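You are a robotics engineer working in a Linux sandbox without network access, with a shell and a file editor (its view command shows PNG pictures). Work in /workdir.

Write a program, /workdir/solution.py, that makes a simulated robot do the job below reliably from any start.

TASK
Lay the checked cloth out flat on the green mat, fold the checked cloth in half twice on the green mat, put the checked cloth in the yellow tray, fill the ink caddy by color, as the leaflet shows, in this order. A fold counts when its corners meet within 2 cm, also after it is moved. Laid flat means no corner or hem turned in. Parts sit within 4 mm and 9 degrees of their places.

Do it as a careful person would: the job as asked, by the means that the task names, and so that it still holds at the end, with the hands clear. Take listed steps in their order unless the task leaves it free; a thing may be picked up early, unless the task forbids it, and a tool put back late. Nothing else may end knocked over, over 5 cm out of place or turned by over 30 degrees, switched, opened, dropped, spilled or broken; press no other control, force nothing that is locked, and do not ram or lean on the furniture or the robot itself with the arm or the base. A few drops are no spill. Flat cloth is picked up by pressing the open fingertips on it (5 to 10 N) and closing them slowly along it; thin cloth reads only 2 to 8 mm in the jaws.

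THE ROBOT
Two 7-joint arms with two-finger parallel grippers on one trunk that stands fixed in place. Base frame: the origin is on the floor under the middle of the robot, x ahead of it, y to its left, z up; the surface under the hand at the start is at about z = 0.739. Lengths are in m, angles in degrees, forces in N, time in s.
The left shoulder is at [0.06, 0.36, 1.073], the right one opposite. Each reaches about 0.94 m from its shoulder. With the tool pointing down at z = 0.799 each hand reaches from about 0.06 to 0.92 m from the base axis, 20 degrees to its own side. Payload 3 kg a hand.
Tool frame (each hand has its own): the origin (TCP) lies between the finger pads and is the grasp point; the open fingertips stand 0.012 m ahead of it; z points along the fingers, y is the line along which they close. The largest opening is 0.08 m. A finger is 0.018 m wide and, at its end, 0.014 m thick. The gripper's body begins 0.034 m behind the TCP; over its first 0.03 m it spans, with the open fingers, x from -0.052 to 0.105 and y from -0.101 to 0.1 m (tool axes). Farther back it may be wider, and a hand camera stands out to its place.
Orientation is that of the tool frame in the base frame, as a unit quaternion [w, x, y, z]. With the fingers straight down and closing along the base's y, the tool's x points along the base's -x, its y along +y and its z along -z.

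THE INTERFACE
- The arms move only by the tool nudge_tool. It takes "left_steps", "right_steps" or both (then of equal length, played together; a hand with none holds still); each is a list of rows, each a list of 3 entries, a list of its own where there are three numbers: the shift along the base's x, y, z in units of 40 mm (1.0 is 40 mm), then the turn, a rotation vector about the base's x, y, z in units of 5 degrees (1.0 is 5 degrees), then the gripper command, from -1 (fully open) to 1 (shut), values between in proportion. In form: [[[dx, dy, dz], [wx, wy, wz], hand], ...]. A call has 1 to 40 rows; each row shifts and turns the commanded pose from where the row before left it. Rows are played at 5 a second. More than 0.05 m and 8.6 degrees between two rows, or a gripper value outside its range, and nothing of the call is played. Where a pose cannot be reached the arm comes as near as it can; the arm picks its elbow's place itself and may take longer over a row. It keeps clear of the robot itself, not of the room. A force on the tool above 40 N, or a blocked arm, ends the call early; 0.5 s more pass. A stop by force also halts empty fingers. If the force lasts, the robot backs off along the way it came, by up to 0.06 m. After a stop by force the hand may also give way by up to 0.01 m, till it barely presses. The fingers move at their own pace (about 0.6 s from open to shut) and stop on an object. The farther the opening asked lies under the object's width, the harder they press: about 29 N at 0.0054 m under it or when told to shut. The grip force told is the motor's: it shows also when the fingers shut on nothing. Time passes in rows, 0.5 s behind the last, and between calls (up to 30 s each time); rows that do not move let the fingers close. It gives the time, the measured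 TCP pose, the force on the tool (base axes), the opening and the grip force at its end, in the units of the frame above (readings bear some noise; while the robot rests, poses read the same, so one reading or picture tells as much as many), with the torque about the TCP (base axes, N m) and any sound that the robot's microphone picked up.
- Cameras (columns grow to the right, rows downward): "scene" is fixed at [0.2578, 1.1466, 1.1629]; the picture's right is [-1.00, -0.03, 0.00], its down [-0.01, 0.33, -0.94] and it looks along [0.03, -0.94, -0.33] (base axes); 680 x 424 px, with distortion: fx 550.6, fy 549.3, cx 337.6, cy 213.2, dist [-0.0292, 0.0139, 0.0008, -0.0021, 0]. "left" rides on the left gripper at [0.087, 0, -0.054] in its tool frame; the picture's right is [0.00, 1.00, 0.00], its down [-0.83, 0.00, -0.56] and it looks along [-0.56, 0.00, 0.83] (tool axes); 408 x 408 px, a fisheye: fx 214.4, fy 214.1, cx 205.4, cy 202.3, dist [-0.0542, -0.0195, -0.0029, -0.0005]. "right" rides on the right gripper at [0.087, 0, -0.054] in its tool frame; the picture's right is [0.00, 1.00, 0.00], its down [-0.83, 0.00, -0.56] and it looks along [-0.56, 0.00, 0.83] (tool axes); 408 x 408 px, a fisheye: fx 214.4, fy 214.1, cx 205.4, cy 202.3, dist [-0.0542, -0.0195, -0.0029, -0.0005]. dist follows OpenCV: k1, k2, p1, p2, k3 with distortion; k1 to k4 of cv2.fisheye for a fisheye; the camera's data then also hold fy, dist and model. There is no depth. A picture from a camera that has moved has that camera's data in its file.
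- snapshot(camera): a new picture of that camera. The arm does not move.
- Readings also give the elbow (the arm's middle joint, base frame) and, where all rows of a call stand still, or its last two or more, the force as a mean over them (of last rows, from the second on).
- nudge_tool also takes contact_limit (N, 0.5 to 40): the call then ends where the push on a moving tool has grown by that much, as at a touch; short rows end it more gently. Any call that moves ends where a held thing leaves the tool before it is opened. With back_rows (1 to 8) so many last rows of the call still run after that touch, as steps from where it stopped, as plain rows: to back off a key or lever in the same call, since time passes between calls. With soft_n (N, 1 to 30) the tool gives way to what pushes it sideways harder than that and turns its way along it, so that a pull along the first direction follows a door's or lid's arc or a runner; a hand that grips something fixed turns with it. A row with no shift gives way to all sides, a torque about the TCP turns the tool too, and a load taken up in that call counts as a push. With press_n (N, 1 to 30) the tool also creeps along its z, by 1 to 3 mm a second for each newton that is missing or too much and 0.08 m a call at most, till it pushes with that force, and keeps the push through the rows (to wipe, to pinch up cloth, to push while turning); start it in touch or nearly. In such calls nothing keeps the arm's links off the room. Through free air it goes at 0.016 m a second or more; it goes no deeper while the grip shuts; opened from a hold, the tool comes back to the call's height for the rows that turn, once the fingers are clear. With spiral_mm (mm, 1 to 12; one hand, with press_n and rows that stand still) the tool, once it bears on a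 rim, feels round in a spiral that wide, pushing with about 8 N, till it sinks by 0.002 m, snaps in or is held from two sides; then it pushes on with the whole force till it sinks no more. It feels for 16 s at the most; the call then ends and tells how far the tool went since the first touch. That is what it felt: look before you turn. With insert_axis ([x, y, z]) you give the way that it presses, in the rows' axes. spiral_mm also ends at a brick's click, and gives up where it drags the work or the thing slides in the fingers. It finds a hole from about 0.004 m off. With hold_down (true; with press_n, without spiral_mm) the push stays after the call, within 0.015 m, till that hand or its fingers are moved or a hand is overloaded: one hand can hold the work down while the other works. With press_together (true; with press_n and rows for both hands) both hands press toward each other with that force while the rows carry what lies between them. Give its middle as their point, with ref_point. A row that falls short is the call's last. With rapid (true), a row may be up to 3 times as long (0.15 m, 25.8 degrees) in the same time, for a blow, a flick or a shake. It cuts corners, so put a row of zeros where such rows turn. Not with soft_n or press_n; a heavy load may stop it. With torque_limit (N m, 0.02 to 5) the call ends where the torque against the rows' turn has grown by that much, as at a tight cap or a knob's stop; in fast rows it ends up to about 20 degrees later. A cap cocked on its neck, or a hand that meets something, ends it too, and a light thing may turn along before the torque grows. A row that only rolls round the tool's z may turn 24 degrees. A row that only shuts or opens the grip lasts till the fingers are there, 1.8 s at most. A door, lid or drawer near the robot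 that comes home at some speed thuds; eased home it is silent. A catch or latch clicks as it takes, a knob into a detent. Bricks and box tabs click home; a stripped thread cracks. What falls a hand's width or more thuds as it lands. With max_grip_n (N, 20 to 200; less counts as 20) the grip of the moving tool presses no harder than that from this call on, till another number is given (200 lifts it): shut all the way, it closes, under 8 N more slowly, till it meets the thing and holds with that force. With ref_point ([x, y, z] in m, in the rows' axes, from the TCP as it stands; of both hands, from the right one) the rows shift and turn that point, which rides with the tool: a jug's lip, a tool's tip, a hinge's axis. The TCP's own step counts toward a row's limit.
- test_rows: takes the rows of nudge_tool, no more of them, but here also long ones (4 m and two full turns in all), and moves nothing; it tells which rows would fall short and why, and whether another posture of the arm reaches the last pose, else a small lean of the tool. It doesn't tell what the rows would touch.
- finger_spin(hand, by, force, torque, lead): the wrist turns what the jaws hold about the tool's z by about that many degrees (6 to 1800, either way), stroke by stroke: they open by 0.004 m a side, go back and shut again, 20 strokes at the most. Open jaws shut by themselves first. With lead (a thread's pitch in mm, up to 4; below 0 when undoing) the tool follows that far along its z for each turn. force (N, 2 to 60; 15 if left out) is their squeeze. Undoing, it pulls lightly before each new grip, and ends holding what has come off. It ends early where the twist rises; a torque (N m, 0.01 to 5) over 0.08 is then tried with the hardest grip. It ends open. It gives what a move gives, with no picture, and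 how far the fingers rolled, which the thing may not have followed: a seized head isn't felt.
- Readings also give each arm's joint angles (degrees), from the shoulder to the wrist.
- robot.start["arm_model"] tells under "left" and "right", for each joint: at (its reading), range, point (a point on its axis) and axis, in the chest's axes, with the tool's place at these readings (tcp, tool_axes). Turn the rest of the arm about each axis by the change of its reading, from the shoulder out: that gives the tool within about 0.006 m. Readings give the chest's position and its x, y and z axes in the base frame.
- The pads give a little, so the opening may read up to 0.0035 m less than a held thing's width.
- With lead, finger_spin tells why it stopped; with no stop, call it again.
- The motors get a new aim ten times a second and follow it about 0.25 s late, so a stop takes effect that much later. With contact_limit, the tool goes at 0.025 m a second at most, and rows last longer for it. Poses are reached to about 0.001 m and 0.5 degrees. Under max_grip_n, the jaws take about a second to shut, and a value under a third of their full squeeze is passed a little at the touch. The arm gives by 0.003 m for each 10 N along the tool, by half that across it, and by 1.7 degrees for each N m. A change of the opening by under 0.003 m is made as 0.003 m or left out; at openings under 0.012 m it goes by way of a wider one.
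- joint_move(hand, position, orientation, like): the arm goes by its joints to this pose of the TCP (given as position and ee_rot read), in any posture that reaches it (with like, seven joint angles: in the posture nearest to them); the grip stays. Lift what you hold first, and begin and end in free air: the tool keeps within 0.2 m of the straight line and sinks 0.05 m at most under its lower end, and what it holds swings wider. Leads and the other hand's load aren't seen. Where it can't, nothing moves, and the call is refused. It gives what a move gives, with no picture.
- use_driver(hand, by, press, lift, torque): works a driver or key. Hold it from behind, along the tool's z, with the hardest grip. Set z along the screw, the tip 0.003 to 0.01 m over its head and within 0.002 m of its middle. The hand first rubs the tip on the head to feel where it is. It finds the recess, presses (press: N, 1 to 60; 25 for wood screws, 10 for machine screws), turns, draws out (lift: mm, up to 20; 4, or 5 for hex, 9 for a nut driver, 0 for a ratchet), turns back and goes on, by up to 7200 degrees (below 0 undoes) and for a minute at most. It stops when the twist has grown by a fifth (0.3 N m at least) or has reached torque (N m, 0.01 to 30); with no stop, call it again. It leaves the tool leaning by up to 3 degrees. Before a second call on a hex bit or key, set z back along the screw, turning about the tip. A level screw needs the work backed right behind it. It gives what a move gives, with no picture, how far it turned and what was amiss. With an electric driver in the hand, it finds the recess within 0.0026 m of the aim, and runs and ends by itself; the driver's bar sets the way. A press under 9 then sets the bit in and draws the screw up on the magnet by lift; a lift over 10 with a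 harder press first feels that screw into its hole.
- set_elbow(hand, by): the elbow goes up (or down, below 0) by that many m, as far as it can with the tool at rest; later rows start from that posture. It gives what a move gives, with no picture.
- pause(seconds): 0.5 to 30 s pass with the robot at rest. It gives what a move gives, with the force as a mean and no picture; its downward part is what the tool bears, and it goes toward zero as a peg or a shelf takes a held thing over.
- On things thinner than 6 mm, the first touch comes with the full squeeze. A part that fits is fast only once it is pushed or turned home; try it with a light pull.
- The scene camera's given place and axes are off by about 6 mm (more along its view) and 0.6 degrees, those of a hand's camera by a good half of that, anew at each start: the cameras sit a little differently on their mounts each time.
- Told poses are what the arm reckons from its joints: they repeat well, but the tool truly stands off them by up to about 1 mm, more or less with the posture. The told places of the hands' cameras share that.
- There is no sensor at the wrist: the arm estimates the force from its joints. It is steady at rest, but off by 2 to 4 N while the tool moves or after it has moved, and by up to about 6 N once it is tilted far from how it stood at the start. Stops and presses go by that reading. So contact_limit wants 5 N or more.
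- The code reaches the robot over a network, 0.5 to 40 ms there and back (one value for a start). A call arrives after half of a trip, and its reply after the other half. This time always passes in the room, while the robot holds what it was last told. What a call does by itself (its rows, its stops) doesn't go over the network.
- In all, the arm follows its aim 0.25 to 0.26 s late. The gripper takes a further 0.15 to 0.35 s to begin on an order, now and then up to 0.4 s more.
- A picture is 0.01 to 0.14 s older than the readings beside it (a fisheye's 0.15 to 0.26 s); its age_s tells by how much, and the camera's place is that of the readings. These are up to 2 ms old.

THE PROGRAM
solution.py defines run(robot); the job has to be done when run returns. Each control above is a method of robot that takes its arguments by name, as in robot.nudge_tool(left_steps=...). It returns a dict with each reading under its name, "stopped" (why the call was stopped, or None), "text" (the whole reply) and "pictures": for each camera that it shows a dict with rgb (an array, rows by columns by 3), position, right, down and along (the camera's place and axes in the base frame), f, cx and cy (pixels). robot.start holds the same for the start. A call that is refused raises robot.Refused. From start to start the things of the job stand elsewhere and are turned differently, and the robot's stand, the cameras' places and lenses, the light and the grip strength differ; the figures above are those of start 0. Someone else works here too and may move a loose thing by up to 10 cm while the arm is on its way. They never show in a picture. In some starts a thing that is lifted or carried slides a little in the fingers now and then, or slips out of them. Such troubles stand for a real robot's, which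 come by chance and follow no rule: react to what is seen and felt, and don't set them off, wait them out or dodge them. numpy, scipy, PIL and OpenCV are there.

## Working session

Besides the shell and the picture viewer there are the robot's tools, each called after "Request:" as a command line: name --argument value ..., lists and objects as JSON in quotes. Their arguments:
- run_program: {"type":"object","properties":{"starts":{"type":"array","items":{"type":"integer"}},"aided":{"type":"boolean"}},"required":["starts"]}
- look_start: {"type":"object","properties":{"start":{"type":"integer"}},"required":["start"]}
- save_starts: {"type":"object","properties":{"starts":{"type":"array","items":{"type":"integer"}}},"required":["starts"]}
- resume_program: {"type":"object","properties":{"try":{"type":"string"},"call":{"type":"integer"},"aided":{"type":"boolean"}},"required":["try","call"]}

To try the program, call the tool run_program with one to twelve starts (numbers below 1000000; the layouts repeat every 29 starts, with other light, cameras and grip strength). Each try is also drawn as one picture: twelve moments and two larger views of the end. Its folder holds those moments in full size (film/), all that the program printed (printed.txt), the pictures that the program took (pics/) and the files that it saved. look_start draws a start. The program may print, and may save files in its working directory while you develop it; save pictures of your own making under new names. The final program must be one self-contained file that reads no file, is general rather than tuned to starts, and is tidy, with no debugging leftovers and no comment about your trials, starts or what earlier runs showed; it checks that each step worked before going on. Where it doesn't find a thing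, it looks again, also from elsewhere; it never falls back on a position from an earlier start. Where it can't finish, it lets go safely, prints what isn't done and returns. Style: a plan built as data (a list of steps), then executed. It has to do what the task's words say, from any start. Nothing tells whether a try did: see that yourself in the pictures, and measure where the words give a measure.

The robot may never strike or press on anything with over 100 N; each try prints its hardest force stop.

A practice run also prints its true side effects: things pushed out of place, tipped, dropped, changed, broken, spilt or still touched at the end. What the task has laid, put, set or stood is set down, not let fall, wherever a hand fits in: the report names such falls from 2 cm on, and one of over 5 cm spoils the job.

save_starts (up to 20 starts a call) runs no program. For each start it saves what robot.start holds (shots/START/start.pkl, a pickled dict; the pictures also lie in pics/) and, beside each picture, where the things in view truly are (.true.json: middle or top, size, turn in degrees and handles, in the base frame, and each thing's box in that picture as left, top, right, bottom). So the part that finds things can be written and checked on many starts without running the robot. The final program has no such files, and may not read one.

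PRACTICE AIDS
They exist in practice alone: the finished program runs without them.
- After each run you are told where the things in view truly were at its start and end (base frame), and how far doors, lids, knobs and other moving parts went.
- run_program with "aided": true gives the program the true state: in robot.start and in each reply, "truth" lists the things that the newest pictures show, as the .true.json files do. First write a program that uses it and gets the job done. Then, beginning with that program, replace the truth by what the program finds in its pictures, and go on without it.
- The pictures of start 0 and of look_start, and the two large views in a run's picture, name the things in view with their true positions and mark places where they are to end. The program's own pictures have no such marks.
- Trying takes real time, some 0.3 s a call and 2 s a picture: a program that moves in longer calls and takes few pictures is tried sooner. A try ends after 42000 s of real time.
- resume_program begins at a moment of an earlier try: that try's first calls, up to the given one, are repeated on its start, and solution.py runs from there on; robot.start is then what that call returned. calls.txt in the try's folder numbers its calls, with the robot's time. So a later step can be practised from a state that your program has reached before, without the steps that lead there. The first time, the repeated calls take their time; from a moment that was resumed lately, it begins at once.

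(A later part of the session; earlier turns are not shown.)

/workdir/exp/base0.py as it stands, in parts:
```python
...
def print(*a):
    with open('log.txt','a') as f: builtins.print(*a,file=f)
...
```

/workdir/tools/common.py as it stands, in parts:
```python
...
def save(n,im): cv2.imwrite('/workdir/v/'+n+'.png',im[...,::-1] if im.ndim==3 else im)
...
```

Request:
look_start --start 27

```text
clock: 0.0
left_position: [0.5947, 0.2292, 0.9865]
left_ee_rot: [0.0, 0.0, 1.0, 0.0]
left_contact_force: [0.0, 0.0, 0.0]
left_wrist_torque: [0.0, 0.0, 0.0]
left_opening: 0.0799
left_gripper_force: 0.1
left_joint angles: [9.6, 6.2, 4.2, 124.0, -0.6, 49.9, 14.2]
left_elbow: [0.173, 0.335, 1.3779]
right_position: [0.5957, -0.2111, 1.0943]
right_ee_rot: [0.001, 0.0, 1.0, 0.0]
right_contact_force: [0.0, 0.0, 0.0]
right_wrist_torque: [0.0, 0.0, 0.0]
right_opening: 0.0799
right_gripper_force: 0.1
right_joint angles: [11.2, 0.4, 4.4, 114.6, -0.1, 64.9, 15.6]
right_elbow: [0.142, -0.337, 1.388]
chest position: [-0.0, 0.0002, 1.0731]
chest axes: [[1.0, 0.0, 0.0], [0.0, 1.0, 0.0], [0.0, 0.0, 1.0]]
pictures: runs/183_start27/pics/000_scene.png, runs/183_start27/pics/000_right.png, runs/183_start27/pics/000_left.png
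```

Request:
look_start --start 6

```text
clock: 0.0
left_position: [0.4792, 0.0743, 1.0121]
left_ee_rot: [0.0, 0.001, 1.0, 0.0]
left_contact_force: [0.0, 0.0, 0.0]
left_wrist_torque: [0.0, 0.0, 0.0]
left_opening: 0.08
left_gripper_force: 0.0
left_joint angles: [28.5, -2.8, 5.8, 131.2, 0.3, 51.6, 34.0]
left_elbow: [0.1139, 0.3211, 1.3929]
right_position: [0.4676, -0.3305, 1.0179]
right_ee_rot: [0.0, -0.001, 1.0, 0.0]
right_contact_force: [0.0, 0.0, 0.0]
right_wrist_torque: [0.0, 0.0, 0.0]
right_opening: 0.08
right_gripper_force: 0.1
right_joint angles: [0.1, -20.3, 4.0, 148.5, 1.7, 51.8, 2.7]
right_elbow: [0.0279, -0.3539, 1.3981]
chest position: [0.0, -0.0001, 1.0731]
chest axes: [[1.0, 0.0, 0.0], [0.0, 1.0, 0.0], [0.0, 0.0, 1.0]]
pictures: runs/184_start6/pics/000_scene.png, runs/184_start6/pics/000_right.png, runs/184_start6/pics/000_left.png
```

```bash
cd /workdir && ls exp | grep -v '^cal_' | tr '\n' ' '; echo; ls tools | tr '\n' ' '; echo; ls *.md *.txt 2>/dev/null; ls runs | grep -E 'start(6|27|35|56|209|230|433|412|404)$' | tr '\n' ' '; ls runs/181_start433 runs/181_start433/pics
```

```text
60_cloth_0104.txt base0.py dev.py devc.py devh.py devp.py devs.py dropcases.pkl e1.py e10.py e11.py e12.py e13.py e14.py e15.py e16.py e17.py e18.py e19.py e2.py e20.py e21.py e22.py e23.py e24.py e25.py e26.py e27.py e3.py e30.py e31.py e32.py e33.py e34.py e35.py e36.py e4.py e40.py e41.py e42.py e43.py e44.py e45.py e46.py e47.py e48.py e49.py e5.py e50.py e51.py e52.py e53.py e54.py e55.py e56.py e57.py e58.py e59.py e6.py e60.py e61.py e7.py e70.py e71.py e72.py e73.py e74.py e75.py e76.py e77.py e78.py e79.py e8.py e80.py e81.py e82.py e83.py e84.py e85.py e86.py e87.py e88.py e89.py e9.py e90.py e91.py k layouts.pkl lib1.py p.py smooth_method.txt 
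a177.py b177.py build.sh c1.py c10.py c177.py c2.py c3.py c4.py c5.py c6.py c7.py c8.py c9.py cd.py common.py crop.py cs.py d177.py ed.py f2.py fin.py fin2.py fin3.py fm.py fs.sh h.py h2.py hem.py hem2.py hf.py hp.py hp.sh hq.py hr.sh hv.py hv.sh hv2.py lg.sh o1.py o2.py o3.py o4.py o5.py o6.py o7.py o8.py o9.py oc.py off.py pin.py pin2.py pin3.py plansim.py pp.py pv.py q2.py q3.py q4.py rf.py rf2.py rf3.py rp.py sg.py sn.py sol.py st.sh sv.sh t1.py t10.py t11.py t2.py t269.py t3.py t300.py t4.py t402.py t5.py t9.py tc.py unused.py z1.py z2.py z3.py z4.py z5.py zm.py 
final_181.py.txt
037_start27 038_start27 068_start6 069_start27 069_start6 070_start27 070_start6 071_start6 072_start27 073_start6 074_start6 110_start27 113_start27 113_start6 122_start230 123_start230 153_start27 153_start6 154_start6 155_start6 156_start6 157_start6 174_start27 174_start6 175_start404 176_start412 181_start433 183_start27 184_start6 runs/181_start433:
calls.txt
film
film.png
pics
printed.txt
solution.py

runs/181_start433/pics:
000_left.json
000_left.png
000_right.json
000_right.png
000_scene.json
000_scene.png
001_left.json
001_left.png
002_right.json
002_right.png
005_right.json
005_right.png
008_right.json
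008_right.png
011_right.json
011_right.png
014_right.json
014_right.png
018_left.json
018_left.png
020_left.json
020_left.png
024_left.json
024_left.png
026_left.json
026_left.png
034_left.json
034_left.png
036_left.json
036_left.png
052_left.json
052_left.png
054_left.json
054_left.png
058_left.json
058_left.png
060_left.json
060_left.png
063_left.json
063_left.png
065_left.json
065_left.png
067_left.json
067_left.png
070_left.json
070_left.png
072_left.json
072_left.png
074_left.json
074_left.png
077_left.json
077_left.png
079_left.json
079_left.png
081_left.json
081_left.png
```

```bash
cd /workdir && python3 -c "
from PIL import Image
fs=['runs/181_start433/pics/%s_left.png'%n for n in ('024','026','036','054','067','081')]
W=Image.new('RGB',(1800,1200))
for i,f in enumerate(fs): W.paste(Image.open(f).resize((600,600),Image.LANCZOS),(i%3*600,i//3*600))
W.save('/tmp/a.png')
a=Image.open('runs/183_start27/pics/000_scene.png');b=Image.open('runs/184_start6/pics/000_scene.png')
print(a.size)
"; cat runs/181_start433/printed.txt; for r in 153_start6 154_start6 155_start6 156_start6 157_start6 174_start6; do echo == $r; ls runs/$r; tail -40 runs/$r/solution.py | head -50; done | head -300
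```

```text
(680, 424)
Done: find the mat and the table's edge
Trouble: the cloth is caught in the laundry
Trouble: the cloth is caught in the laundry
Trouble: the cloth is caught in the laundry
Trouble: the cloth is caught in the laundry
Done: take the hands clear
Not done: lay the cloth out flat on the mat
Not done: fold the cloth in half
Not done: fold the cloth in half again
Not done: put the cloth in the tray
Not done: fill the ink caddy by colour
== 153_start6
calls.txt
film.png
log.txt
moves.txt
printed.txt
snap001_l_survey.find_mat.pkl
snap002_r_survey.find_mat.pkl
snap003_l__sv.survey.pkl
snap004_l__sv.survey.pkl
snap005_l__sv.survey.pkl
snap006_l__sv.survey.pkl
snap007_r__sv.survey.pkl
snap008_r__sv.survey.pkl
snap009_r__sv.survey.pkl
snap010_r__sv.survey.pkl
snap011_l_survey.find_edge.pkl
snap012_l_find.look.pkl
snap013_s_pinch.pkl
snap014_s_up.pkl
snap015_l_.pkl
snap016_s_up.pkl
snap017_l_.pkl
snap018_s_up.pkl
snap019_l_.pkl
solution.py
_sinit = Sight.__init__
def _si(self, table, pictures, *a, **k):
    _sinit(self, table, pictures, *a, **k); r = self.rect
    log('   sight', [p.number for p in pictures], 'at', mm(table.mat.local(r.centre)), 'size', mm(r.size), 'yaw %.1f' % (r.yaw - table.mat.yaw), 'area %.2f' % (self.area / CLOTH_SIDE ** 2), 'gaps', mm(self.corner_gaps()))
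Sight.__init__ = _si
_follow = Sight.follow
def _fo(self, frame, outline):
    m = _follow(self, frame, outline); log('   follow', mm(frame.local(m.world([0.15, 0])) - [0.15, 0]), '%.1f' % (m.yaw - frame.yaw)); return m
Sight.follow = _fo
WATCH = ('pinch', 'unpleat', 'pat', 'slide', 'let_go')
for _n in WATCH: watch(Fingers, _n)
watch(Fingers, 'take_overhang')
START = int(os.getcwd().split('start')[-1])
def closeup(t, xy, yaw, hand=None, h=0.022):
    a = t.arms; r = facing(yaw, 22)
    pose = on_tips(np.asarray(xy)[:2] + 0.005 * heading(yaw), t.mat_z + h, r)
    hand = hand or max(HANDS, key=lambda k: min(a.reserve(k, pose), 0.05) + 0.001 * SIDE[k])
    if a.reserve(hand, pose) < 0.01: return
    t.make_room(hand, xy); t.travel({hand: pose}, FULL_OPENING); a.picture(hand)
def aim(t,hand,s,yaw,dist=0.14,pitch=20,side=0):
    # camera looks at s, pitched down by pitch degrees
    r=facing(yaw,56-pitch)
    d=r.apply([-0.56,0,0.83])
    if abs(np.degrees(np.arcsin(-d[2]))-pitch)>3: r=facing(yaw,pitch-56);d=r.apply([-0.56,0,0.83])
    p=Pose(s-d*dist-r.apply(CAMERA),r)
    t.arms.glide({hand:p},0.15);return t.arms.picture(hand)
def shirts(a):
    o=a.robot.snapshot(camera='scene');return [(mm(x['centre']),int(x.get('yaw',0)),int(x.get('tilt',0))) for x in o['truth'] if 'shirt' in x['name']]
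def run(robot):
    a=Arms(robot);t=Table(a);t.survey();c=Cloth(t);m=t.mat;f=c.fingers
    s=c.find();log(TRUTH['folded blue baby t-shirt'])
    hem=s.at_laundry;log('hem',mm(m.local(hem).min(0)),mm(m.local(hem).max(0)))
    spot=m.world([m.local(hem)[:,0].min()+0.01,m.local(hem)[:,1].mean()-0.06])
    r=t.leaning('left',[spot],m.yaw)
    g={'left':on_tips(spot,t.z,r)}
    f.hover(g,0.044);f.pinch(g,0.044)
    for k in range(3):
        a.glide({'left':a.pose('left').shifted([0.01,0.02,0.05])},0.05);scene(a,'up',zoom=80);a.picture('left')
        log(a.state['left_contact_force'],shirts(a))
run = quiet(run)
== 154_start6
calls.txt
crash.txt
film.png
log.txt
moves.txt
printed.txt
snap001_s_x.pkl
solution.py
        if n in ('start', 'Refused'): return v
        _CALLS[0] += 1; return v
def _ai(self, robot): _ainit(self, _Counted(robot))
Arms.__init__ = _ai
_sinit = Sight.__init__
def _si(self, table, pictures, *a, **k):
    _sinit(self, table, pictures, *a, **k); r = self.rect
    log('   sight', [p.number for p in pictures], 'at', mm(table.mat.local(r.centre)), 'size', mm(r.size), 'yaw %.1f' % (r.yaw - table.mat.yaw), 'area %.2f' % (self.area / CLOTH_SIDE ** 2), 'gaps', mm(self.corner_gaps()))
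Sight.__init__ = _si
_follow = Sight.follow
def _fo(self, frame, outline):
    m = _follow(self, frame, outline); log('   follow', mm(frame.local(m.world([0.15, 0])) - [0.15, 0]), '%.1f' % (m.yaw - frame.yaw)); return m
Sight.follow = _fo
WATCH = ('pinch', 'unpleat', 'pat', 'slide', 'let_go')
for _n in WATCH: watch(Fingers, _n)
watch(Fingers, 'take_overhang')
START = int(os.getcwd().split('start')[-1])
def closeup(t, xy, yaw, hand=None, h=0.022):
    a = t.arms; r = facing(yaw, 22)
    pose = on_tips(np.asarray(xy)[:2] + 0.005 * heading(yaw), t.mat_z + h, r)
    hand = hand or max(HANDS, key=lambda k: min(a.reserve(k, pose), 0.05) + 0.001 * SIDE[k])
    if a.reserve(hand, pose) < 0.01: return
    t.make_room(hand, xy); t.travel({hand: pose}, FULL_OPENING); a.picture(hand)
def shirt(a):
    o=a.robot.snapshot(camera='scene');C=np.array([x for x in o['truth'] if 'checked' in x['name']][0]['own_corners'])[3]
    S=min([x for x in o['truth'] if 'shirt' in x['name']],key=lambda x:np.linalg.norm(x['centre']-C));return C,S
def run(robot):
    a=Arms(robot);t=Table(a);t.survey();c=Cloth(t);m=t.mat;f=c.fingers
    a.asked_opening['left']=0.0
    a.lift(['left'],0.22)
    t.make_room('left',m.world([0,-0.05]))
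    r=facing(-90,0)
    for y,z in ((0.0,0.40),(0.0,0.34),(0.08,0.2),(0.16,0.1)):
        a.glide({'left':Pose(at(m.world([0,y]),t.z+z),r)},0.1)
    scene(a,'x',zoom=130,quietly=True)
    C,S=shirt(a);log(mm(C),mm(S['centre']),mm(S['corners']),S['top_z'])
    d=unit((S['centre']-C)[:2]);spot=C[:2]+0.035*d
    p=on_tips(spot,t.mat_z+0.02,facing(angle_of(-d),-35));log(angle_of(-d),a.reserve('right',p),p.r.apply(UP))
    t.travel({'right':p.raised(0.04)},0.03);a.picture('right');scene(a,'x',zoom=130,quietly=True)
run = quiet(run)
== 155_start6
calls.txt
film.png
log.txt
moves.txt
printed.txt
snap001_r_.pkl
snap002_s_x.pkl
snap003_r_.pkl
snap004_s_x.pkl
solution.py
_sinit = Sight.__init__
def _si(self, table, pictures, *a, **k):
    _sinit(self, table, pictures, *a, **k); r = self.rect
    log('   sight', [p.number for p in pictures], 'at', mm(table.mat.local(r.centre)), 'size', mm(r.size), 'yaw %.1f' % (r.yaw - table.mat.yaw), 'area %.2f' % (self.area / CLOTH_SIDE ** 2), 'gaps', mm(self.corner_gaps()))
Sight.__init__ = _si
_follow = Sight.follow
def _fo(self, frame, outline):
    m = _follow(self, frame, outline); log('   follow', mm(frame.local(m.world([0.15, 0])) - [0.15, 0]), '%.1f' % (m.yaw - frame.yaw)); return m
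Sight.follow = _fo
WATCH = ('pinch', 'unpleat', 'pat', 'slide', 'let_go')
for _n in WATCH: watch(Fingers, _n)
watch(Fingers, 'take_overhang')
START = int(os.getcwd().split('start')[-1])
def closeup(t, xy, yaw, hand=None, h=0.022):
    a = t.arms; r = facing(yaw, 22)
    pose = on_tips(np.asarray(xy)[:2] + 0.005 * heading(yaw), t.mat_z + h, r)
    hand = hand or max(HANDS, key=lambda k: min(a.reserve(k, pose), 0.05) + 0.001 * SIDE[k])
    if a.reserve(hand, pose) < 0.01: return
    t.make_room(hand, xy); t.travel({hand: pose}, FULL_OPENING); a.picture(hand)
def shirt(a):
    o=a.robot.snapshot(camera='scene');C=np.array([x for x in o['truth'] if 'checked' in x['name']][0]['own_corners'])[3]
    S=min([x for x in o['truth'] if 'shirt' in x['name']],key=lambda x:np.linalg.norm(x['centre']-C));return C,S
def run(robot):
    a=Arms(robot);t=Table(a);t.survey();c=Cloth(t);m=t.mat;f=c.fingers
    a.asked_opening['left']=0.0
    F=lambda h:np.round(a.state[h+'_contact_force']).astype(int).tolist()
    a.glide({'left':Pose(at([0.45,0.17],t.z+0.1),facing(-90,45))},0.1)
    C,S=shirt(a);log(mm(C),mm(S['centre']),mm(S['corners']),S['top_z'])
    d=unit((S['centre']-C)[:2]);spot=C[:2]+0.022*d
    p=on_tips(spot,t.mat_z+0.02,facing(120,35))
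    t.travel({'right':p.raised(0.03)},0.03);a.picture('right')
    a.touch_down('right',p.raised(-0.02));a.play({'right':[(a.pose('right'),0.03)]*12},press_n=25,insert_axis=[0,0,-1])
    a.glide({'left':Pose(at(C[:2]+[-0.02,0.05],t.z+0.16),facing(-90,45))},0.05);scene(a,'x',zoom=110,quietly=True)
    for k in range(14):
        s=a.glide({'left':a.pose('left').raised(0.01)},0.03)
        log(k,F('left'),F('right'),s)
        if s or np.linalg.norm(F('left'))>32: break
    a.picture('right');scene(a,'x',zoom=110,quietly=True)
    C,S=shirt(a);log(mm(C),mm(S['centre']),mm(S['corners']),S['top_z'])
run = quiet(run)
== 156_start6
calls.txt
film.png
log.txt
moves.txt
printed.txt
snap001_l_.pkl
snap002_l_.pkl
snap003_l_.pkl
snap004_l_.pkl
snap005_l_.pkl
snap006_l_.pkl
solution.py
        if n in ('start', 'Refused'): return v
        _CALLS[0] += 1; return v
def _ai(self, robot): _ainit(self, _Counted(robot))
Arms.__init__ = _ai
_sinit = Sight.__init__
def _si(self, table, pictures, *a, **k):
    _sinit(self, table, pictures, *a, **k); r = self.rect
    log('   sight', [p.number for p in pictures], 'at', mm(table.mat.local(r.centre)), 'size', mm(r.size), 'yaw %.1f' % (r.yaw - table.mat.yaw), 'area %.2f' % (self.area / CLOTH_SIDE ** 2), 'gaps', mm(self.corner_gaps()))
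Sight.__init__ = _si
_follow = Sight.follow
def _fo(self, frame, outline):
    m = _follow(self, frame, outline); log('   follow', mm(frame.local(m.world([0.15, 0])) - [0.15, 0]), '%.1f' % (m.yaw - frame.yaw)); return m
Sight.follow = _fo
WATCH = ('pinch', 'unpleat', 'pat', 'slide', 'let_go')
for _n in WATCH: watch(Fingers, _n)
watch(Fingers, 'take_overhang')
START = int(os.getcwd().split('start')[-1])
def closeup(t, xy, yaw, hand=None, h=0.022):
    a = t.arms; r = facing(yaw, 22)
    pose = on_tips(np.asarray(xy)[:2] + 0.005 * heading(yaw), t.mat_z + h, r)
    hand = hand or max(HANDS, key=lambda k: min(a.reserve(k, pose), 0.05) + 0.001 * SIDE[k])
    if a.reserve(hand, pose) < 0.01: return
    t.make_room(hand, xy); t.travel({hand: pose}, FULL_OPENING); a.picture(hand)
def shirt(a):
    o=a.robot.snapshot(camera='left');C=np.array([x for x in o['truth'] if 'checked' in x['name']][0]['own_corners'])[3]
    S=max([x for x in o['truth'] if 'shirt' in x['name']],key=lambda x:x['centre'][2]);return C,S
def run(robot):
    a=Arms(robot);t=Table(a);t.survey();c=Cloth(t);m=t.mat;f=c.fingers
    F=lambda h:np.round(a.state[h+'_contact_force']).astype(int).tolist()
    C,S=shirt(a);log(mm(C),mm(S['centre']),mm(S['corners']-C),S['top_z'])
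    r=facing(m.yaw,0)
    for off,o0,o1,dy,tw in ((0.008,0.001,0.001,0,0),(0.0,0.001,0.001,0,20),(0.003,0.001,0.04,0,0),(-0.003,0.001,0.04,0,0),(-0.008,0.001,0.04,0,0),(0.012,0.001,0.001,-0.025,0)):
        p=on_tips(C[:2]+[0,off],t.z+0.04,r)
        t.travel({'left':p.raised(0.015)},o0,clearance=0.06)
        a.touch_down('left',p.raised(-0.04));s0=a.play({'left':[(a.pose('left'),o0)]*10},press_n=28)
        P=a.pose('left');C1,_=shirt(a)
        s=a.play({'left':[(P.shifted([0,dy*k,0]).turned(turn(UP,tw*np.sin(4*np.pi*k)),P.p),o0+k*(o1-o0)) for k in np.linspace(0,1,32)]},press_n=28)
        a.picture('left');C2,_=shirt(a);a.lift(['left'],0.05)
        C,S=shirt(a);log(off,'h%.0f'%(1000*(P.tip[2]-t.z)),bool(s0),bool(s),mm(C1),mm(C2),mm(C),mm(S['centre']-C),mm(sorted(np.linalg.norm(S['corners']-C,axis=1))))
run = quiet(run)
== 157_start6
calls.txt
film.png
log.txt
moves.txt
printed.txt
snap001_s_pinch.pkl
snap002_l_.pkl
snap003_l_.pkl
solution.py
def _fo(self, frame, outline):
    m = _follow(self, frame, outline); log('   follow', mm(frame.local(m.world([0.15, 0])) - [0.15, 0]), '%.1f' % (m.yaw - frame.yaw)); return m
Sight.follow = _fo
WATCH = ('pinch', 'unpleat', 'pat', 'slide', 'let_go')
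for _n in WATCH: watch(Fingers, _n)
watch(Fingers, 'take_overhang')
START = int(os.getcwd().split('start')[-1])
def closeup(t, xy, yaw, hand=None, h=0.022):
    a = t.arms; r = facing(yaw, 22)
    pose = on_tips(np.asarray(xy)[:2] + 0.005 * heading(yaw), t.mat_z + h, r)
    hand = hand or max(HANDS, key=lambda k: min(a.reserve(k, pose), 0.05) + 0.001 * SIDE[k])
    if a.reserve(hand, pose) < 0.01: return
    t.make_room(hand, xy); t.travel({hand: pose}, FULL_OPENING); a.picture(hand)
def shirt(a):
    o=a.robot.snapshot(camera='left');C=np.array([x for x in o['truth'] if 'checked' in x['name']][0]['own_corners'])
    S=max([x for x in o['truth'] if 'shirt' in x['name']],key=lambda x:x['centre'][2]);return C,S
def run(robot):
    a=Arms(robot);t=Table(a);t.survey();c=Cloth(t);m=t.mat;f=c.fingers
    F=lambda h:np.round(a.state[h+'_contact_force']).astype(int).tolist()
    CC,S=shirt(a);C=CC[3]
    p=on_tips(C[:2]+[0,0.002],t.z+0.04,facing(-90,10))
    t.travel({'left':p.raised(0.015)},0.016,clearance=0.06)
    spot=CC[2][:2]+[-0.06,0.03];g={'right':on_tips(spot,t.z,t.leaning('right',[spot],90,25))}
    f.hover(g,0.05);f.pinch(g,0.05);a.glide({'right':a.pose('right').shifted([0.0,0,0.03])},0.05)
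    a.touch_down('left',p.raised(-0.04));a.play({'left':[(a.pose('left'),0.016)]*12},press_n=24)
    def rep(tag):
        CC,S=shirt(a);log(tag,F('right'),F('left'),mm(CC[3]),mm(sorted(np.linalg.norm(S['corners']-CC[3],axis=1))),mm([a.opening(h) for h in HANDS]))
    def pull(N):
        for k in range(14):
            if F('right')[1]>=N or a.glide({'right':a.pose('right').shifted([0,-0.008,0])},0.03): break
    pull(12);rep('pull')
    for o in (0.0,0.008,0.0,0.012,0.0):
        a.play({'left':[(a.pose('left'),o)]*6});rep('grip')
    a.glide({'left':a.pose('left').raised(0.012)},0.02)
    pull(33);rep('pull');a.picture('left')
    L=a.pose('left')
    for ax,amp in ((UP,35),([1,0,0],25),([0,1,0],15)):
        a.play({'left':[(L.turned(turn(ax,amp*np.sin(v)),L.tip),0.0) for v in np.linspace(0,2*np.pi,40)]});rep('tw')
    a.state=robot.pause(seconds=20);rep('wait');a.picture('left')
run = quiet(run)
== 174_start6
calls.txt
film.png
printed.txt
solution.py
    release = cloth.fingers.release
    return [
        Step("find the mat and the table's edge", table.survey, lambda: table.edge is not None, 3),
        Step("lay the cloth out flat on the mat", cloth.lay_flat, cloth.is_flat, 4, release),
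        Step("fold the cloth in half", cloth.fold_once, cloth.is_halved, 5, release, spoils_last=True),
        Step("fold the cloth in half again", cloth.fold_again, cloth.is_quartered, 4, release, spoils_last=True),
        Step("put the cloth in the tray", cloth.stow, cloth.is_stowed, 3, release, spoils_last=True),
        Step("fill the ink caddy by colour", filler.fill, filler.caddy.is_filled, 14, filler.release),
        Step("take the hands clear", table.withdraw, table.hands_clear, 2),
    ]


def execute(plan, troubles):
    """Does the steps in order; after a failure it goes on from the last result that still holds. Gives the steps left."""
    def attempt(action):
        try:
            return action()
        except troubles as trouble:
            print(f"Trouble: {trouble}")

    done = 0
    while done < len(plan) and plan[done].attempts:
        step = plan[done]
        step.attempts -= 1
        attempt(step.act)
        attempt(step.let_go)
```

View /tmp/a.png

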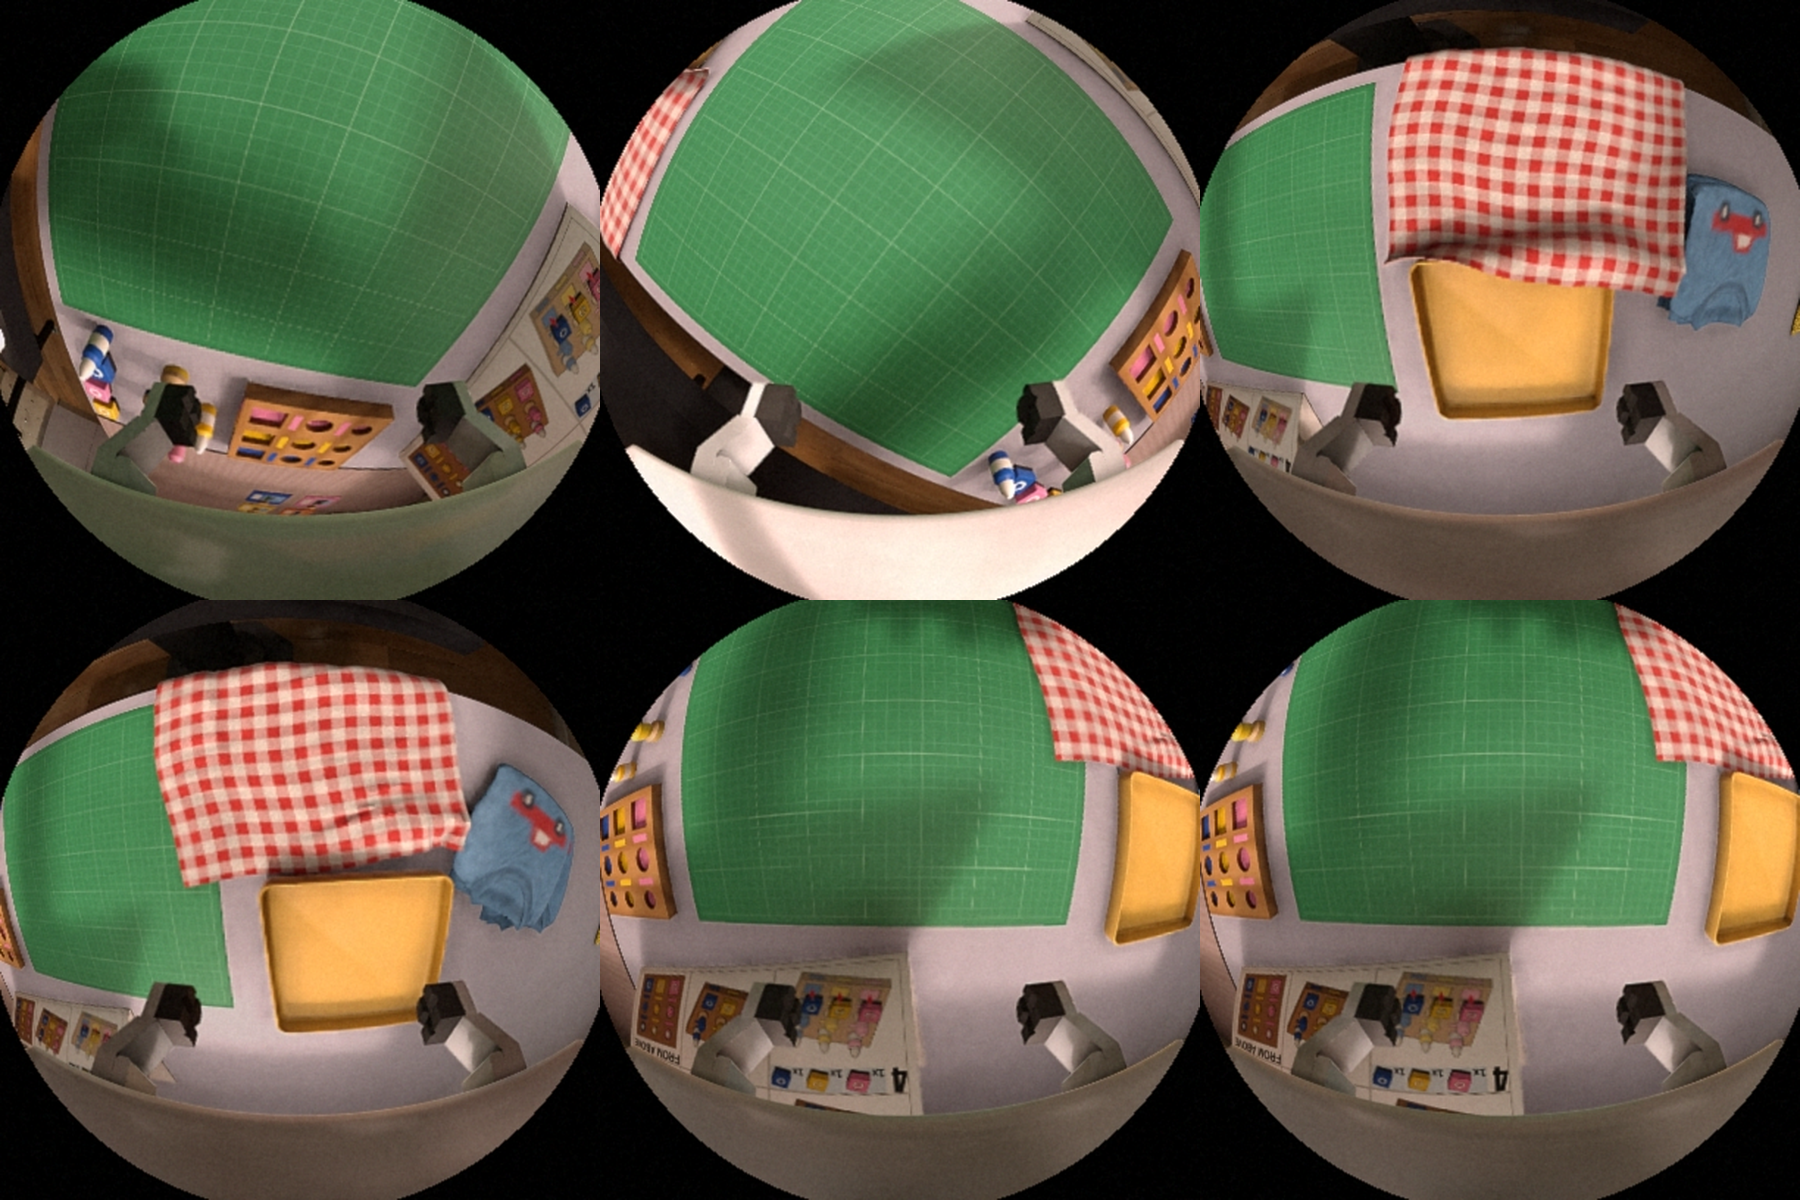

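```bash
cd /workdir && cat src/10_geometry.py src/20_camera.py src/30_arms.py
```

```text
# ---------------------------------------------------------------- geometry

def unit(v):
    v = np.asarray(v, float)
    return v / max(np.linalg.norm(v), 1e-12)


def heading(angle):
    return np.array([np.cos(np.radians(angle)), np.sin(np.radians(angle))])


def angle_of(v):
    return float(np.degrees(np.arctan2(v[1], v[0])))


def wrap(angle, period=360.0):
    return (angle + period / 2) % period - period / 2


def at(xy, z):
    """Points of the plan view, lifted to the height z."""
    xy = np.asarray(xy, float)[..., :2]
    return np.concatenate([xy, np.broadcast_to(np.asarray(z, float)[..., None], xy[..., :1].shape)], -1)


def turn(axis, angle):
    return Rotation.from_rotvec(unit(axis) * np.radians(angle))


def facing(yaw, lean=0.0):
    """Fingers down with the camera behind them, seen along yaw; lean swings the fingertips ahead."""
    return turn(UP, yaw) * turn([0, 1, 0], 180.0 - lean)


@dataclass
class Pose:
    p: np.ndarray
    r: Rotation

    def shifted(self, shift):
        return Pose(self.p + shift, self.r)

    def raised(self, height):
        return self.shifted(UP * height)

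    def turned(self, swing, pivot):
        return Pose(pivot + swing.apply(self.p - pivot), swing * self.r)

    def towards(self, other, share):
        swing = (other.r * self.r.inv()).as_rotvec()
        return Pose(self.p + (other.p - self.p) * share, Rotation.from_rotvec(swing * share) * self.r)

    def gap(self, other):
        """Distance and angle to another pose."""
        return np.linalg.norm(other.p - self.p), np.degrees((other.r * self.r.inv()).magnitude())

    @property
    def yaw(self):
        return wrap(angle_of(self.r.apply([0, 1, 0])) - 90.0)

    @property
    def tip(self):
        return self.p + self.r.apply(UP) * FINGERTIP

    @property
    def body(self):
        """The corners of a box round the gripper's body and camera."""
        return self.p + self.r.apply(BODY_CORNERS)


def on_tips(xy, z, r):
    """The pose that has the fingertips over xy and their lowest edge at the height z."""
    edge = FINGER_WIDTH / 2 * abs(r.apply([1, 0, 0])[2])
    return Pose(at(xy, z + edge) - r.apply(UP) * FINGERTIP, r)


@dataclass
class Rect:
    """A rectangle in the plan view; size[0] lies along yaw."""
    centre: np.ndarray
    size: np.ndarray
    yaw: float

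    @property
    def axes(self):
        return np.array([heading(self.yaw), heading(self.yaw + 90)])

    def world(self, local):
        return self.centre + np.asarray(local, float) @ self.axes

    def local(self, xy):
        return (np.asarray(xy, float)[..., :2] - self.centre) @ self.axes.T

    def shifted(self, local):
        return Rect(self.world(local), self.size, self.yaw)

    def corners(self):
        return self.world(np.array([[1, 1], [-1, 1], [-1, -1], [1, -1]]) * self.size / 2)

    def inset(self, xy):
        """How far points lie inside the rectangle; below 0 for those outside."""
        return (self.size / 2 - np.abs(self.local(xy))).min(-1)

    def seen_along(self, yaw):
        """The same rectangle, described by the side that runs most nearly along yaw."""
        quarters = round(wrap(yaw - self.yaw) / 90)
        return Rect(self.centre, self.size[::-1] if quarters % 2 else self.size, wrap(self.yaw + 90 * quarters))

    @staticmethod
    def around(points):
        centre, size, yaw = cv2.minAreaRect(np.asarray(points, np.float32) * 1000)
        return Rect(np.array(centre) / 1000, np.array(size) / 1000, yaw)

    @staticmethod
    def along(outline):
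        """The rectangle whose sides follow an outline best."""
        box = Rect.around(outline)

        def varied(v):
            return Rect(box.centre + v[:2] / 1000, box.size + v[2:4] / 1000, box.yaw + v[4])

        return varied(least_squares(lambda v: varied(v).inset(outline) * 1000, np.zeros(5), loss="soft_l1").x)


class Grid:
    """A raster over a rectangle of the plan view."""

    def __init__(self, rect, cell):
        self.rect, self.cell = rect, cell
        self.shape = tuple(np.round(rect.size / cell).astype(int))
        self.xy = self.world(np.stack(np.indices(self.shape), -1))

    def world(self, index):
        return self.rect.world((np.asarray(index) - (np.array(self.shape) - 1) / 2) * self.cell)

    def index(self, xy):
        return self.rect.local(xy) / self.cell + (np.array(self.shape) - 1) / 2

    def read(self, raster, xy):
        """The raster's values at points; 0 outside it."""
        index = self.index(xy)
        values = ndimage.map_coordinates(raster.astype(np.float32), index.reshape(-1, 2).T, order=1)
        return values.reshape(index.shape[:-1])

    def disc(self, radius):
        across = 2 * max(1, round(radius / self.cell)) + 1
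        return cv2.getStructuringElement(cv2.MORPH_ELLIPSE, (across, across))

    def grown(self, mask, radius):
        """The mask widened by radius, or narrowed where that is below 0."""
        operation = cv2.dilate if radius > 0 else cv2.erode
        return operation(mask.astype(np.uint8), self.disc(abs(radius)), borderValue=0) > 0

    def closed(self, mask, radius):
        return self.grown(self.grown(mask, radius), -radius)

    def opened(self, mask, radius):
        return self.grown(self.grown(mask, -radius), radius)

    def area(self, mask):
        return mask.sum() * self.cell ** 2

    def patches(self, mask, least_area):
        """The connected parts of a mask, the largest first."""
        labels, _ = ndimage.label(mask)
        sizes = np.bincount(labels.ravel())[1:] * self.cell ** 2
        return [labels == k + 1 for k in np.argsort(-sizes) if sizes[k] >= least_area]

    def outline(self, mask):
        contours, _ = cv2.findContours(mask.astype(np.uint8), cv2.RETR_EXTERNAL, cv2.CHAIN_APPROX_NONE)
        return self.world(max(contours, key=len)[:, 0, ::-1])


# ---------------------------------------------------------------- cameras

MOUNT_SPREAD = np.array([0.003] * 3 + [0.005] * 3)


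class Picture:
    """A hand camera's picture. The mount corrects the camera's told place: a shift and a turn in its own axes."""
    WIDEST_RAY = 1.03
    BODY_SLOPE = 0.34
    FINGER_BOXES = ((0.011, -0.002, 0.017, -0.011, 0.015), (0.014, 0.001, 0.030, -0.040, -0.008))

    def __init__(self, data, tool, opening, mount):
        self.data, self.tool, self.opening = data, tool, opening
        self.rgb = np.asarray(data["rgb"], np.float32)
        self.focal = np.array([data["f"], data["fy"]])
        self.middle = np.array([data["cx"], data["cy"]])
        self.angles = np.linspace(0, 1.3, 400)
        self.radii = self.angles * np.polyval([*data["dist"][::-1], 1.0], self.angles ** 2)
        self.remount(mount)
        self.clear = self.unhidden_pixels()

    def remount(self, mount):
        told = Rotation.from_matrix(np.array([self.data[k] for k in ("right", "down", "along")]).T)
        self.eye = np.asarray(self.data["position"]) + told.apply(mount[:3])
        self.axes = (told * Rotation.from_rotvec(mount[3:])).as_matrix()

    def pixels(self, points):
        seen = (np.asarray(points) - self.eye) @ self.axes
        off_axis = np.maximum(np.hypot(seen[..., 0], seen[..., 1]), 1e-9)
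        radius = np.interp(np.arctan2(off_axis, seen[..., 2]), self.angles, self.radii, right=3.0)
        return self.middle + self.focal * seen[..., :2] * (radius / off_axis)[..., None]

    def rays(self, pixels):
        spread = (np.asarray(pixels, float) - self.middle) / self.focal
        radius = np.maximum(np.linalg.norm(spread, axis=-1, keepdims=True), 1e-9)
        angle = np.interp(radius, self.radii, self.angles)
        return np.concatenate([spread / radius * np.sin(angle), np.cos(angle)], -1) @ self.axes.T

    def on_level(self, pixels, z):
        rays = self.rays(pixels)
        return self.eye + rays * ((z - self.eye[2]) / np.minimum(rays[..., 2:], -1e-3))

    def unhidden_pixels(self):
        """The pixels inside the lens's circle that neither the fingers nor the gripper's body cover."""
        clear = np.zeros(self.rgb.shape[:2], np.uint8)
        radius = self.focal[0] * np.interp(self.WIDEST_RAY, self.angles, self.radii)
        cv2.circle(clear, tuple(np.round(self.middle).astype(int).tolist()), int(radius), 1, -1)
        for side, (half, inner, outer, back, front) in product((1, -1), self.FINGER_BOXES):
            box = np.array(list(product((-half, half), (inner, outer), (back, front))))
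            box[:, 1] = side * (box[:, 1] + self.opening / 2)
            corners = self.pixels(self.tool.p + self.tool.r.apply(box))
            cv2.fillConvexPoly(clear, cv2.convexHull(np.round(corners).astype(np.int32)), 0)
        rays = self.rays(np.stack(np.indices(clear.shape)[::-1], -1)) @ self.tool.r.as_matrix()
        clear[rays[..., 2] < -self.BODY_SLOPE * rays[..., 0]] = 0
        return clear

    def colours(self, points):
        """The colours seen at a 2-D array of points, and which of the points are in view."""
        pixels = self.pixels(points).astype(np.float32)
        return (cv2.remap(self.rgb, pixels, None, cv2.INTER_LINEAR, borderMode=cv2.BORDER_REPLICATE),
                cv2.remap(self.clear, pixels, None, cv2.INTER_NEAREST) > 0)


def plan_view(pictures, grid, z):
    """The level z as seen from above, each spot taken from the camera nearest to it."""
    rgb = np.zeros(grid.shape + (3,), np.float32)
    best = np.full(grid.shape, np.inf)
    points = at(grid.xy, z)
    for picture in pictures:
        colours, seen = picture.colours(points)
        distance = np.where(seen, np.linalg.norm(points - picture.eye, axis=-1), np.inf)
        rgb[distance < best] = colours[distance < best]
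        best = np.minimum(best, distance)
    return rgb, np.isfinite(best)


# ---------------------------------------------------------------- arms

class Arms:
    """Moves the two hands by absolute poses and openings, and takes their cameras' pictures."""
    ROW_TIME = 0.2
    WRIST_BACK, WRIST_ASIDE = 0.207, 0.088
    STRETCH_RANGE = (0.235, 0.712)

    def __init__(self, robot):
        self.robot = robot
        self.state = robot.start
        chest = np.array(robot.start["chest position"])
        self.shoulder = {h: chest + [0.06, 0.36 * SIDE[h], 0.0] for h in HANDS}
        self.asked_opening = {h: FULL_OPENING for h in HANDS}
        self.mount = {h: np.zeros(6) for h in HANDS}

    def pose(self, hand):
        w, x, y, z = self.state[hand + "_ee_rot"]
        return Pose(np.array(self.state[hand + "_position"]), Rotation.from_quat([x, y, z, w]))

    def opening(self, hand):
        return self.state[hand + "_opening"]

    def picture(self, hand):
        data = self.robot.snapshot(camera=hand)["pictures"][hand]
        return Picture(data, self.pose(hand), self.opening(hand), self.mount[hand])

    def bearing(self, hand, xy):
        return angle_of(np.asarray(xy)[:2] - self.shoulder[hand][:2])

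    def distance(self, hand, xy):
        return np.linalg.norm(np.asarray(xy)[:2] - self.shoulder[hand][:2])

    def twist(self, hand, pose):
        """How far the wrist is rolled from the middle of its range."""
        return wrap(pose.yaw - self.bearing(hand, pose.p) + 45 * SIDE[hand])

    def reserve(self, hand, *poses):
        """How much reach is left at the worst of the poses; below 0 where one is out of reach."""
        least = np.inf
        for pose in poses:
            x, y, z = pose.r.inv().apply(self.shoulder[hand] - pose.p)
            stretch = np.hypot(np.hypot(x, y) - self.WRIST_ASIDE, z + self.WRIST_BACK)
            least = min(least, stretch - self.STRETCH_RANGE[0], self.STRETCH_RANGE[1] - stretch,
                        (152 - abs(self.twist(hand, pose))) * 0.004)
        return least

    def within_reach(self, hand, pose, reserve=0.02):
        """The pose, shifted along the line from the shoulder as little as it takes to reach it."""
        outward = at(heading(self.bearing(hand, pose.p)), 0)
        options = (pose.shifted(outward * shift) for shift in sorted(np.arange(-100, 60) * 0.005, key=abs))
        return next((option for option in options if self.reserve(hand, option) >= reserve), pose)

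    @staticmethod
    def row(last, pose, opening):
        return [((pose.p - last.p) / 0.04).tolist(), ((pose.r * last.r.inv()).as_rotvec(degrees=True) / 5).tolist(),
                float(np.clip(1 - 2 * opening / FULL_OPENING, -1, 1))]

    def can_reach(self, hand, poses):
        """Whether the robot says that the hand gets through all the poses."""
        rows = [self.row(last, pose, self.asked_opening[hand]) for last, pose in zip([self.pose(hand)] + poses, poses)]
        return "fall short" not in self.robot.test_rows(**{hand + "_steps": rows})["text"]

    def play(self, tracks, **options):
        """Plays a list of (pose, opening) for each hand, a row for each entry. Tells why it stopped, if it did."""
        rows = {}
        for hand, track in tracks.items():
            before = [self.pose(hand)] + [pose for pose, _ in track]
            rows[hand] = [self.row(last, *entry) for last, entry in zip(before, track)]
            self.asked_opening[hand] = track[-1][1]
        for first in range(0, max(map(len, rows.values())), 40):
            steps = {hand + "_steps": rows[hand][first:first + 40] for hand in rows}
            self.state = self.robot.nudge_tool(**steps, **options)
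            if self.state["stopped"]:
                break
        return self.state["stopped"]

    def between(self, hand, start, goal, share):
        """A pose on the way to the goal, with the wrist rolling the way round that its range allows."""
        roll = (self.twist(hand, goal) - self.twist(hand, start)
                + wrap(self.bearing(hand, goal.p) - self.bearing(hand, start.p)))
        if abs(wrap(goal.yaw - start.yaw)) < 20:
            roll = wrap(goal.yaw - start.yaw)
        pose = start.towards(Pose(goal.p, turn(UP, -roll) * goal.r), share)
        return Pose(pose.p, turn(UP, roll * share) * pose.r)

    def glide(self, goals, speed=0.2, opening=None, **options):
        """One straight move of each given hand, easing off at the end. Tells why it stopped, if it did."""
        starts = {hand: self.pose(hand) for hand in goals}
        rows = 1.0
        for hand, goal in goals.items():
            distance, angle = starts[hand].gap(self.between(hand, starts[hand], goal, 0.1))
            rows = max(rows, 10 * distance / (speed * self.ROW_TIME), 10 * angle / 7.5)
        pace = np.ones(int(np.ceil(rows)))
        if speed > 0.06 and rows > 1:
            pace = np.r_[0.5, pace[1:], 0.45, 0.15]
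        shares = np.cumsum(pace) / pace.sum()
        return self.play({hand: [(self.between(hand, starts[hand], goal, share),
                                  self.asked_opening[hand] if opening is None else opening) for share in shares]
                          for hand, goal in goals.items()}, **options)

    def move(self, goals, speed=0.2, opening=None, within=0.004):
        """Brings each given hand to its goal, or raises Trouble."""
        for _ in range(3):
            stopped = self.glide(goals, speed, opening)
            gaps = np.array([self.pose(hand).gap(goal) for hand, goal in goals.items()]).max(0)
            if gaps[0] <= within and gaps[1] <= 0.5 + 400 * within:
                return
            if stopped and "force" in stopped:
                raise Trouble("a hand met something on its way")
        if gaps[0] > within + 0.006 or gaps[1] > 5:
            raise Trouble("a hand cannot reach its goal")

    def lift(self, hands, height, speed=0.15):
        self.move({hand: self.pose(hand).raised(height) for hand in hands}, speed, within=0.01)

    def set_opening(self, hands, opening, **options):
        return self.play({hand: [(self.pose(hand), opening)] for hand in hands}, **options)

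    def swing_elbow_out(self, hand):
        """Close to the shoulder, the arm presses steadily only with its elbow low."""
        above = self.state[hand + "_elbow"][2] - self.shoulder[hand][2]
        if self.distance(hand, self.pose(hand).p) < 0.42 and above > 0.18:
            self.state = self.robot.set_elbow(hand=hand, by=0.16 - above)

    def is_wound_up(self, hand, way):
        """Whether a joint would come near the end of its range on the way."""
        start, angles = self.pose(hand), self.state[hand + "_joint angles"]
        if abs(angles[0] + wrap(self.bearing(hand, way[-1].p) - self.bearing(hand, start.p))) > 160:
            return True
        return angles[5] < 5 and not self.can_reach(hand, [
            self.between(hand, last, pose, share)
            for last, pose in zip([start] + way, way) for share in (0.33, 0.67, 1.0)])

    def unwind(self, hand, pose):
        """Brings the hand to the pose by the arm's joints, with the elbow up over the shoulder."""
        self.state = self.robot.joint_move(hand=hand, position=pose.p.tolist(), like=[0, 0, 0, 130, 0, 55, 0],
                                           orientation=np.roll(pose.r.as_quat(), 1).tolist())

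    def touch_down(self, hand, goal, force=5.0, speed=0.015):
        """Goes slowly towards the goal until the hand meets something; tells whether it did."""
        return bool(self.glide({hand: goal}, speed, contact_limit=force))
```

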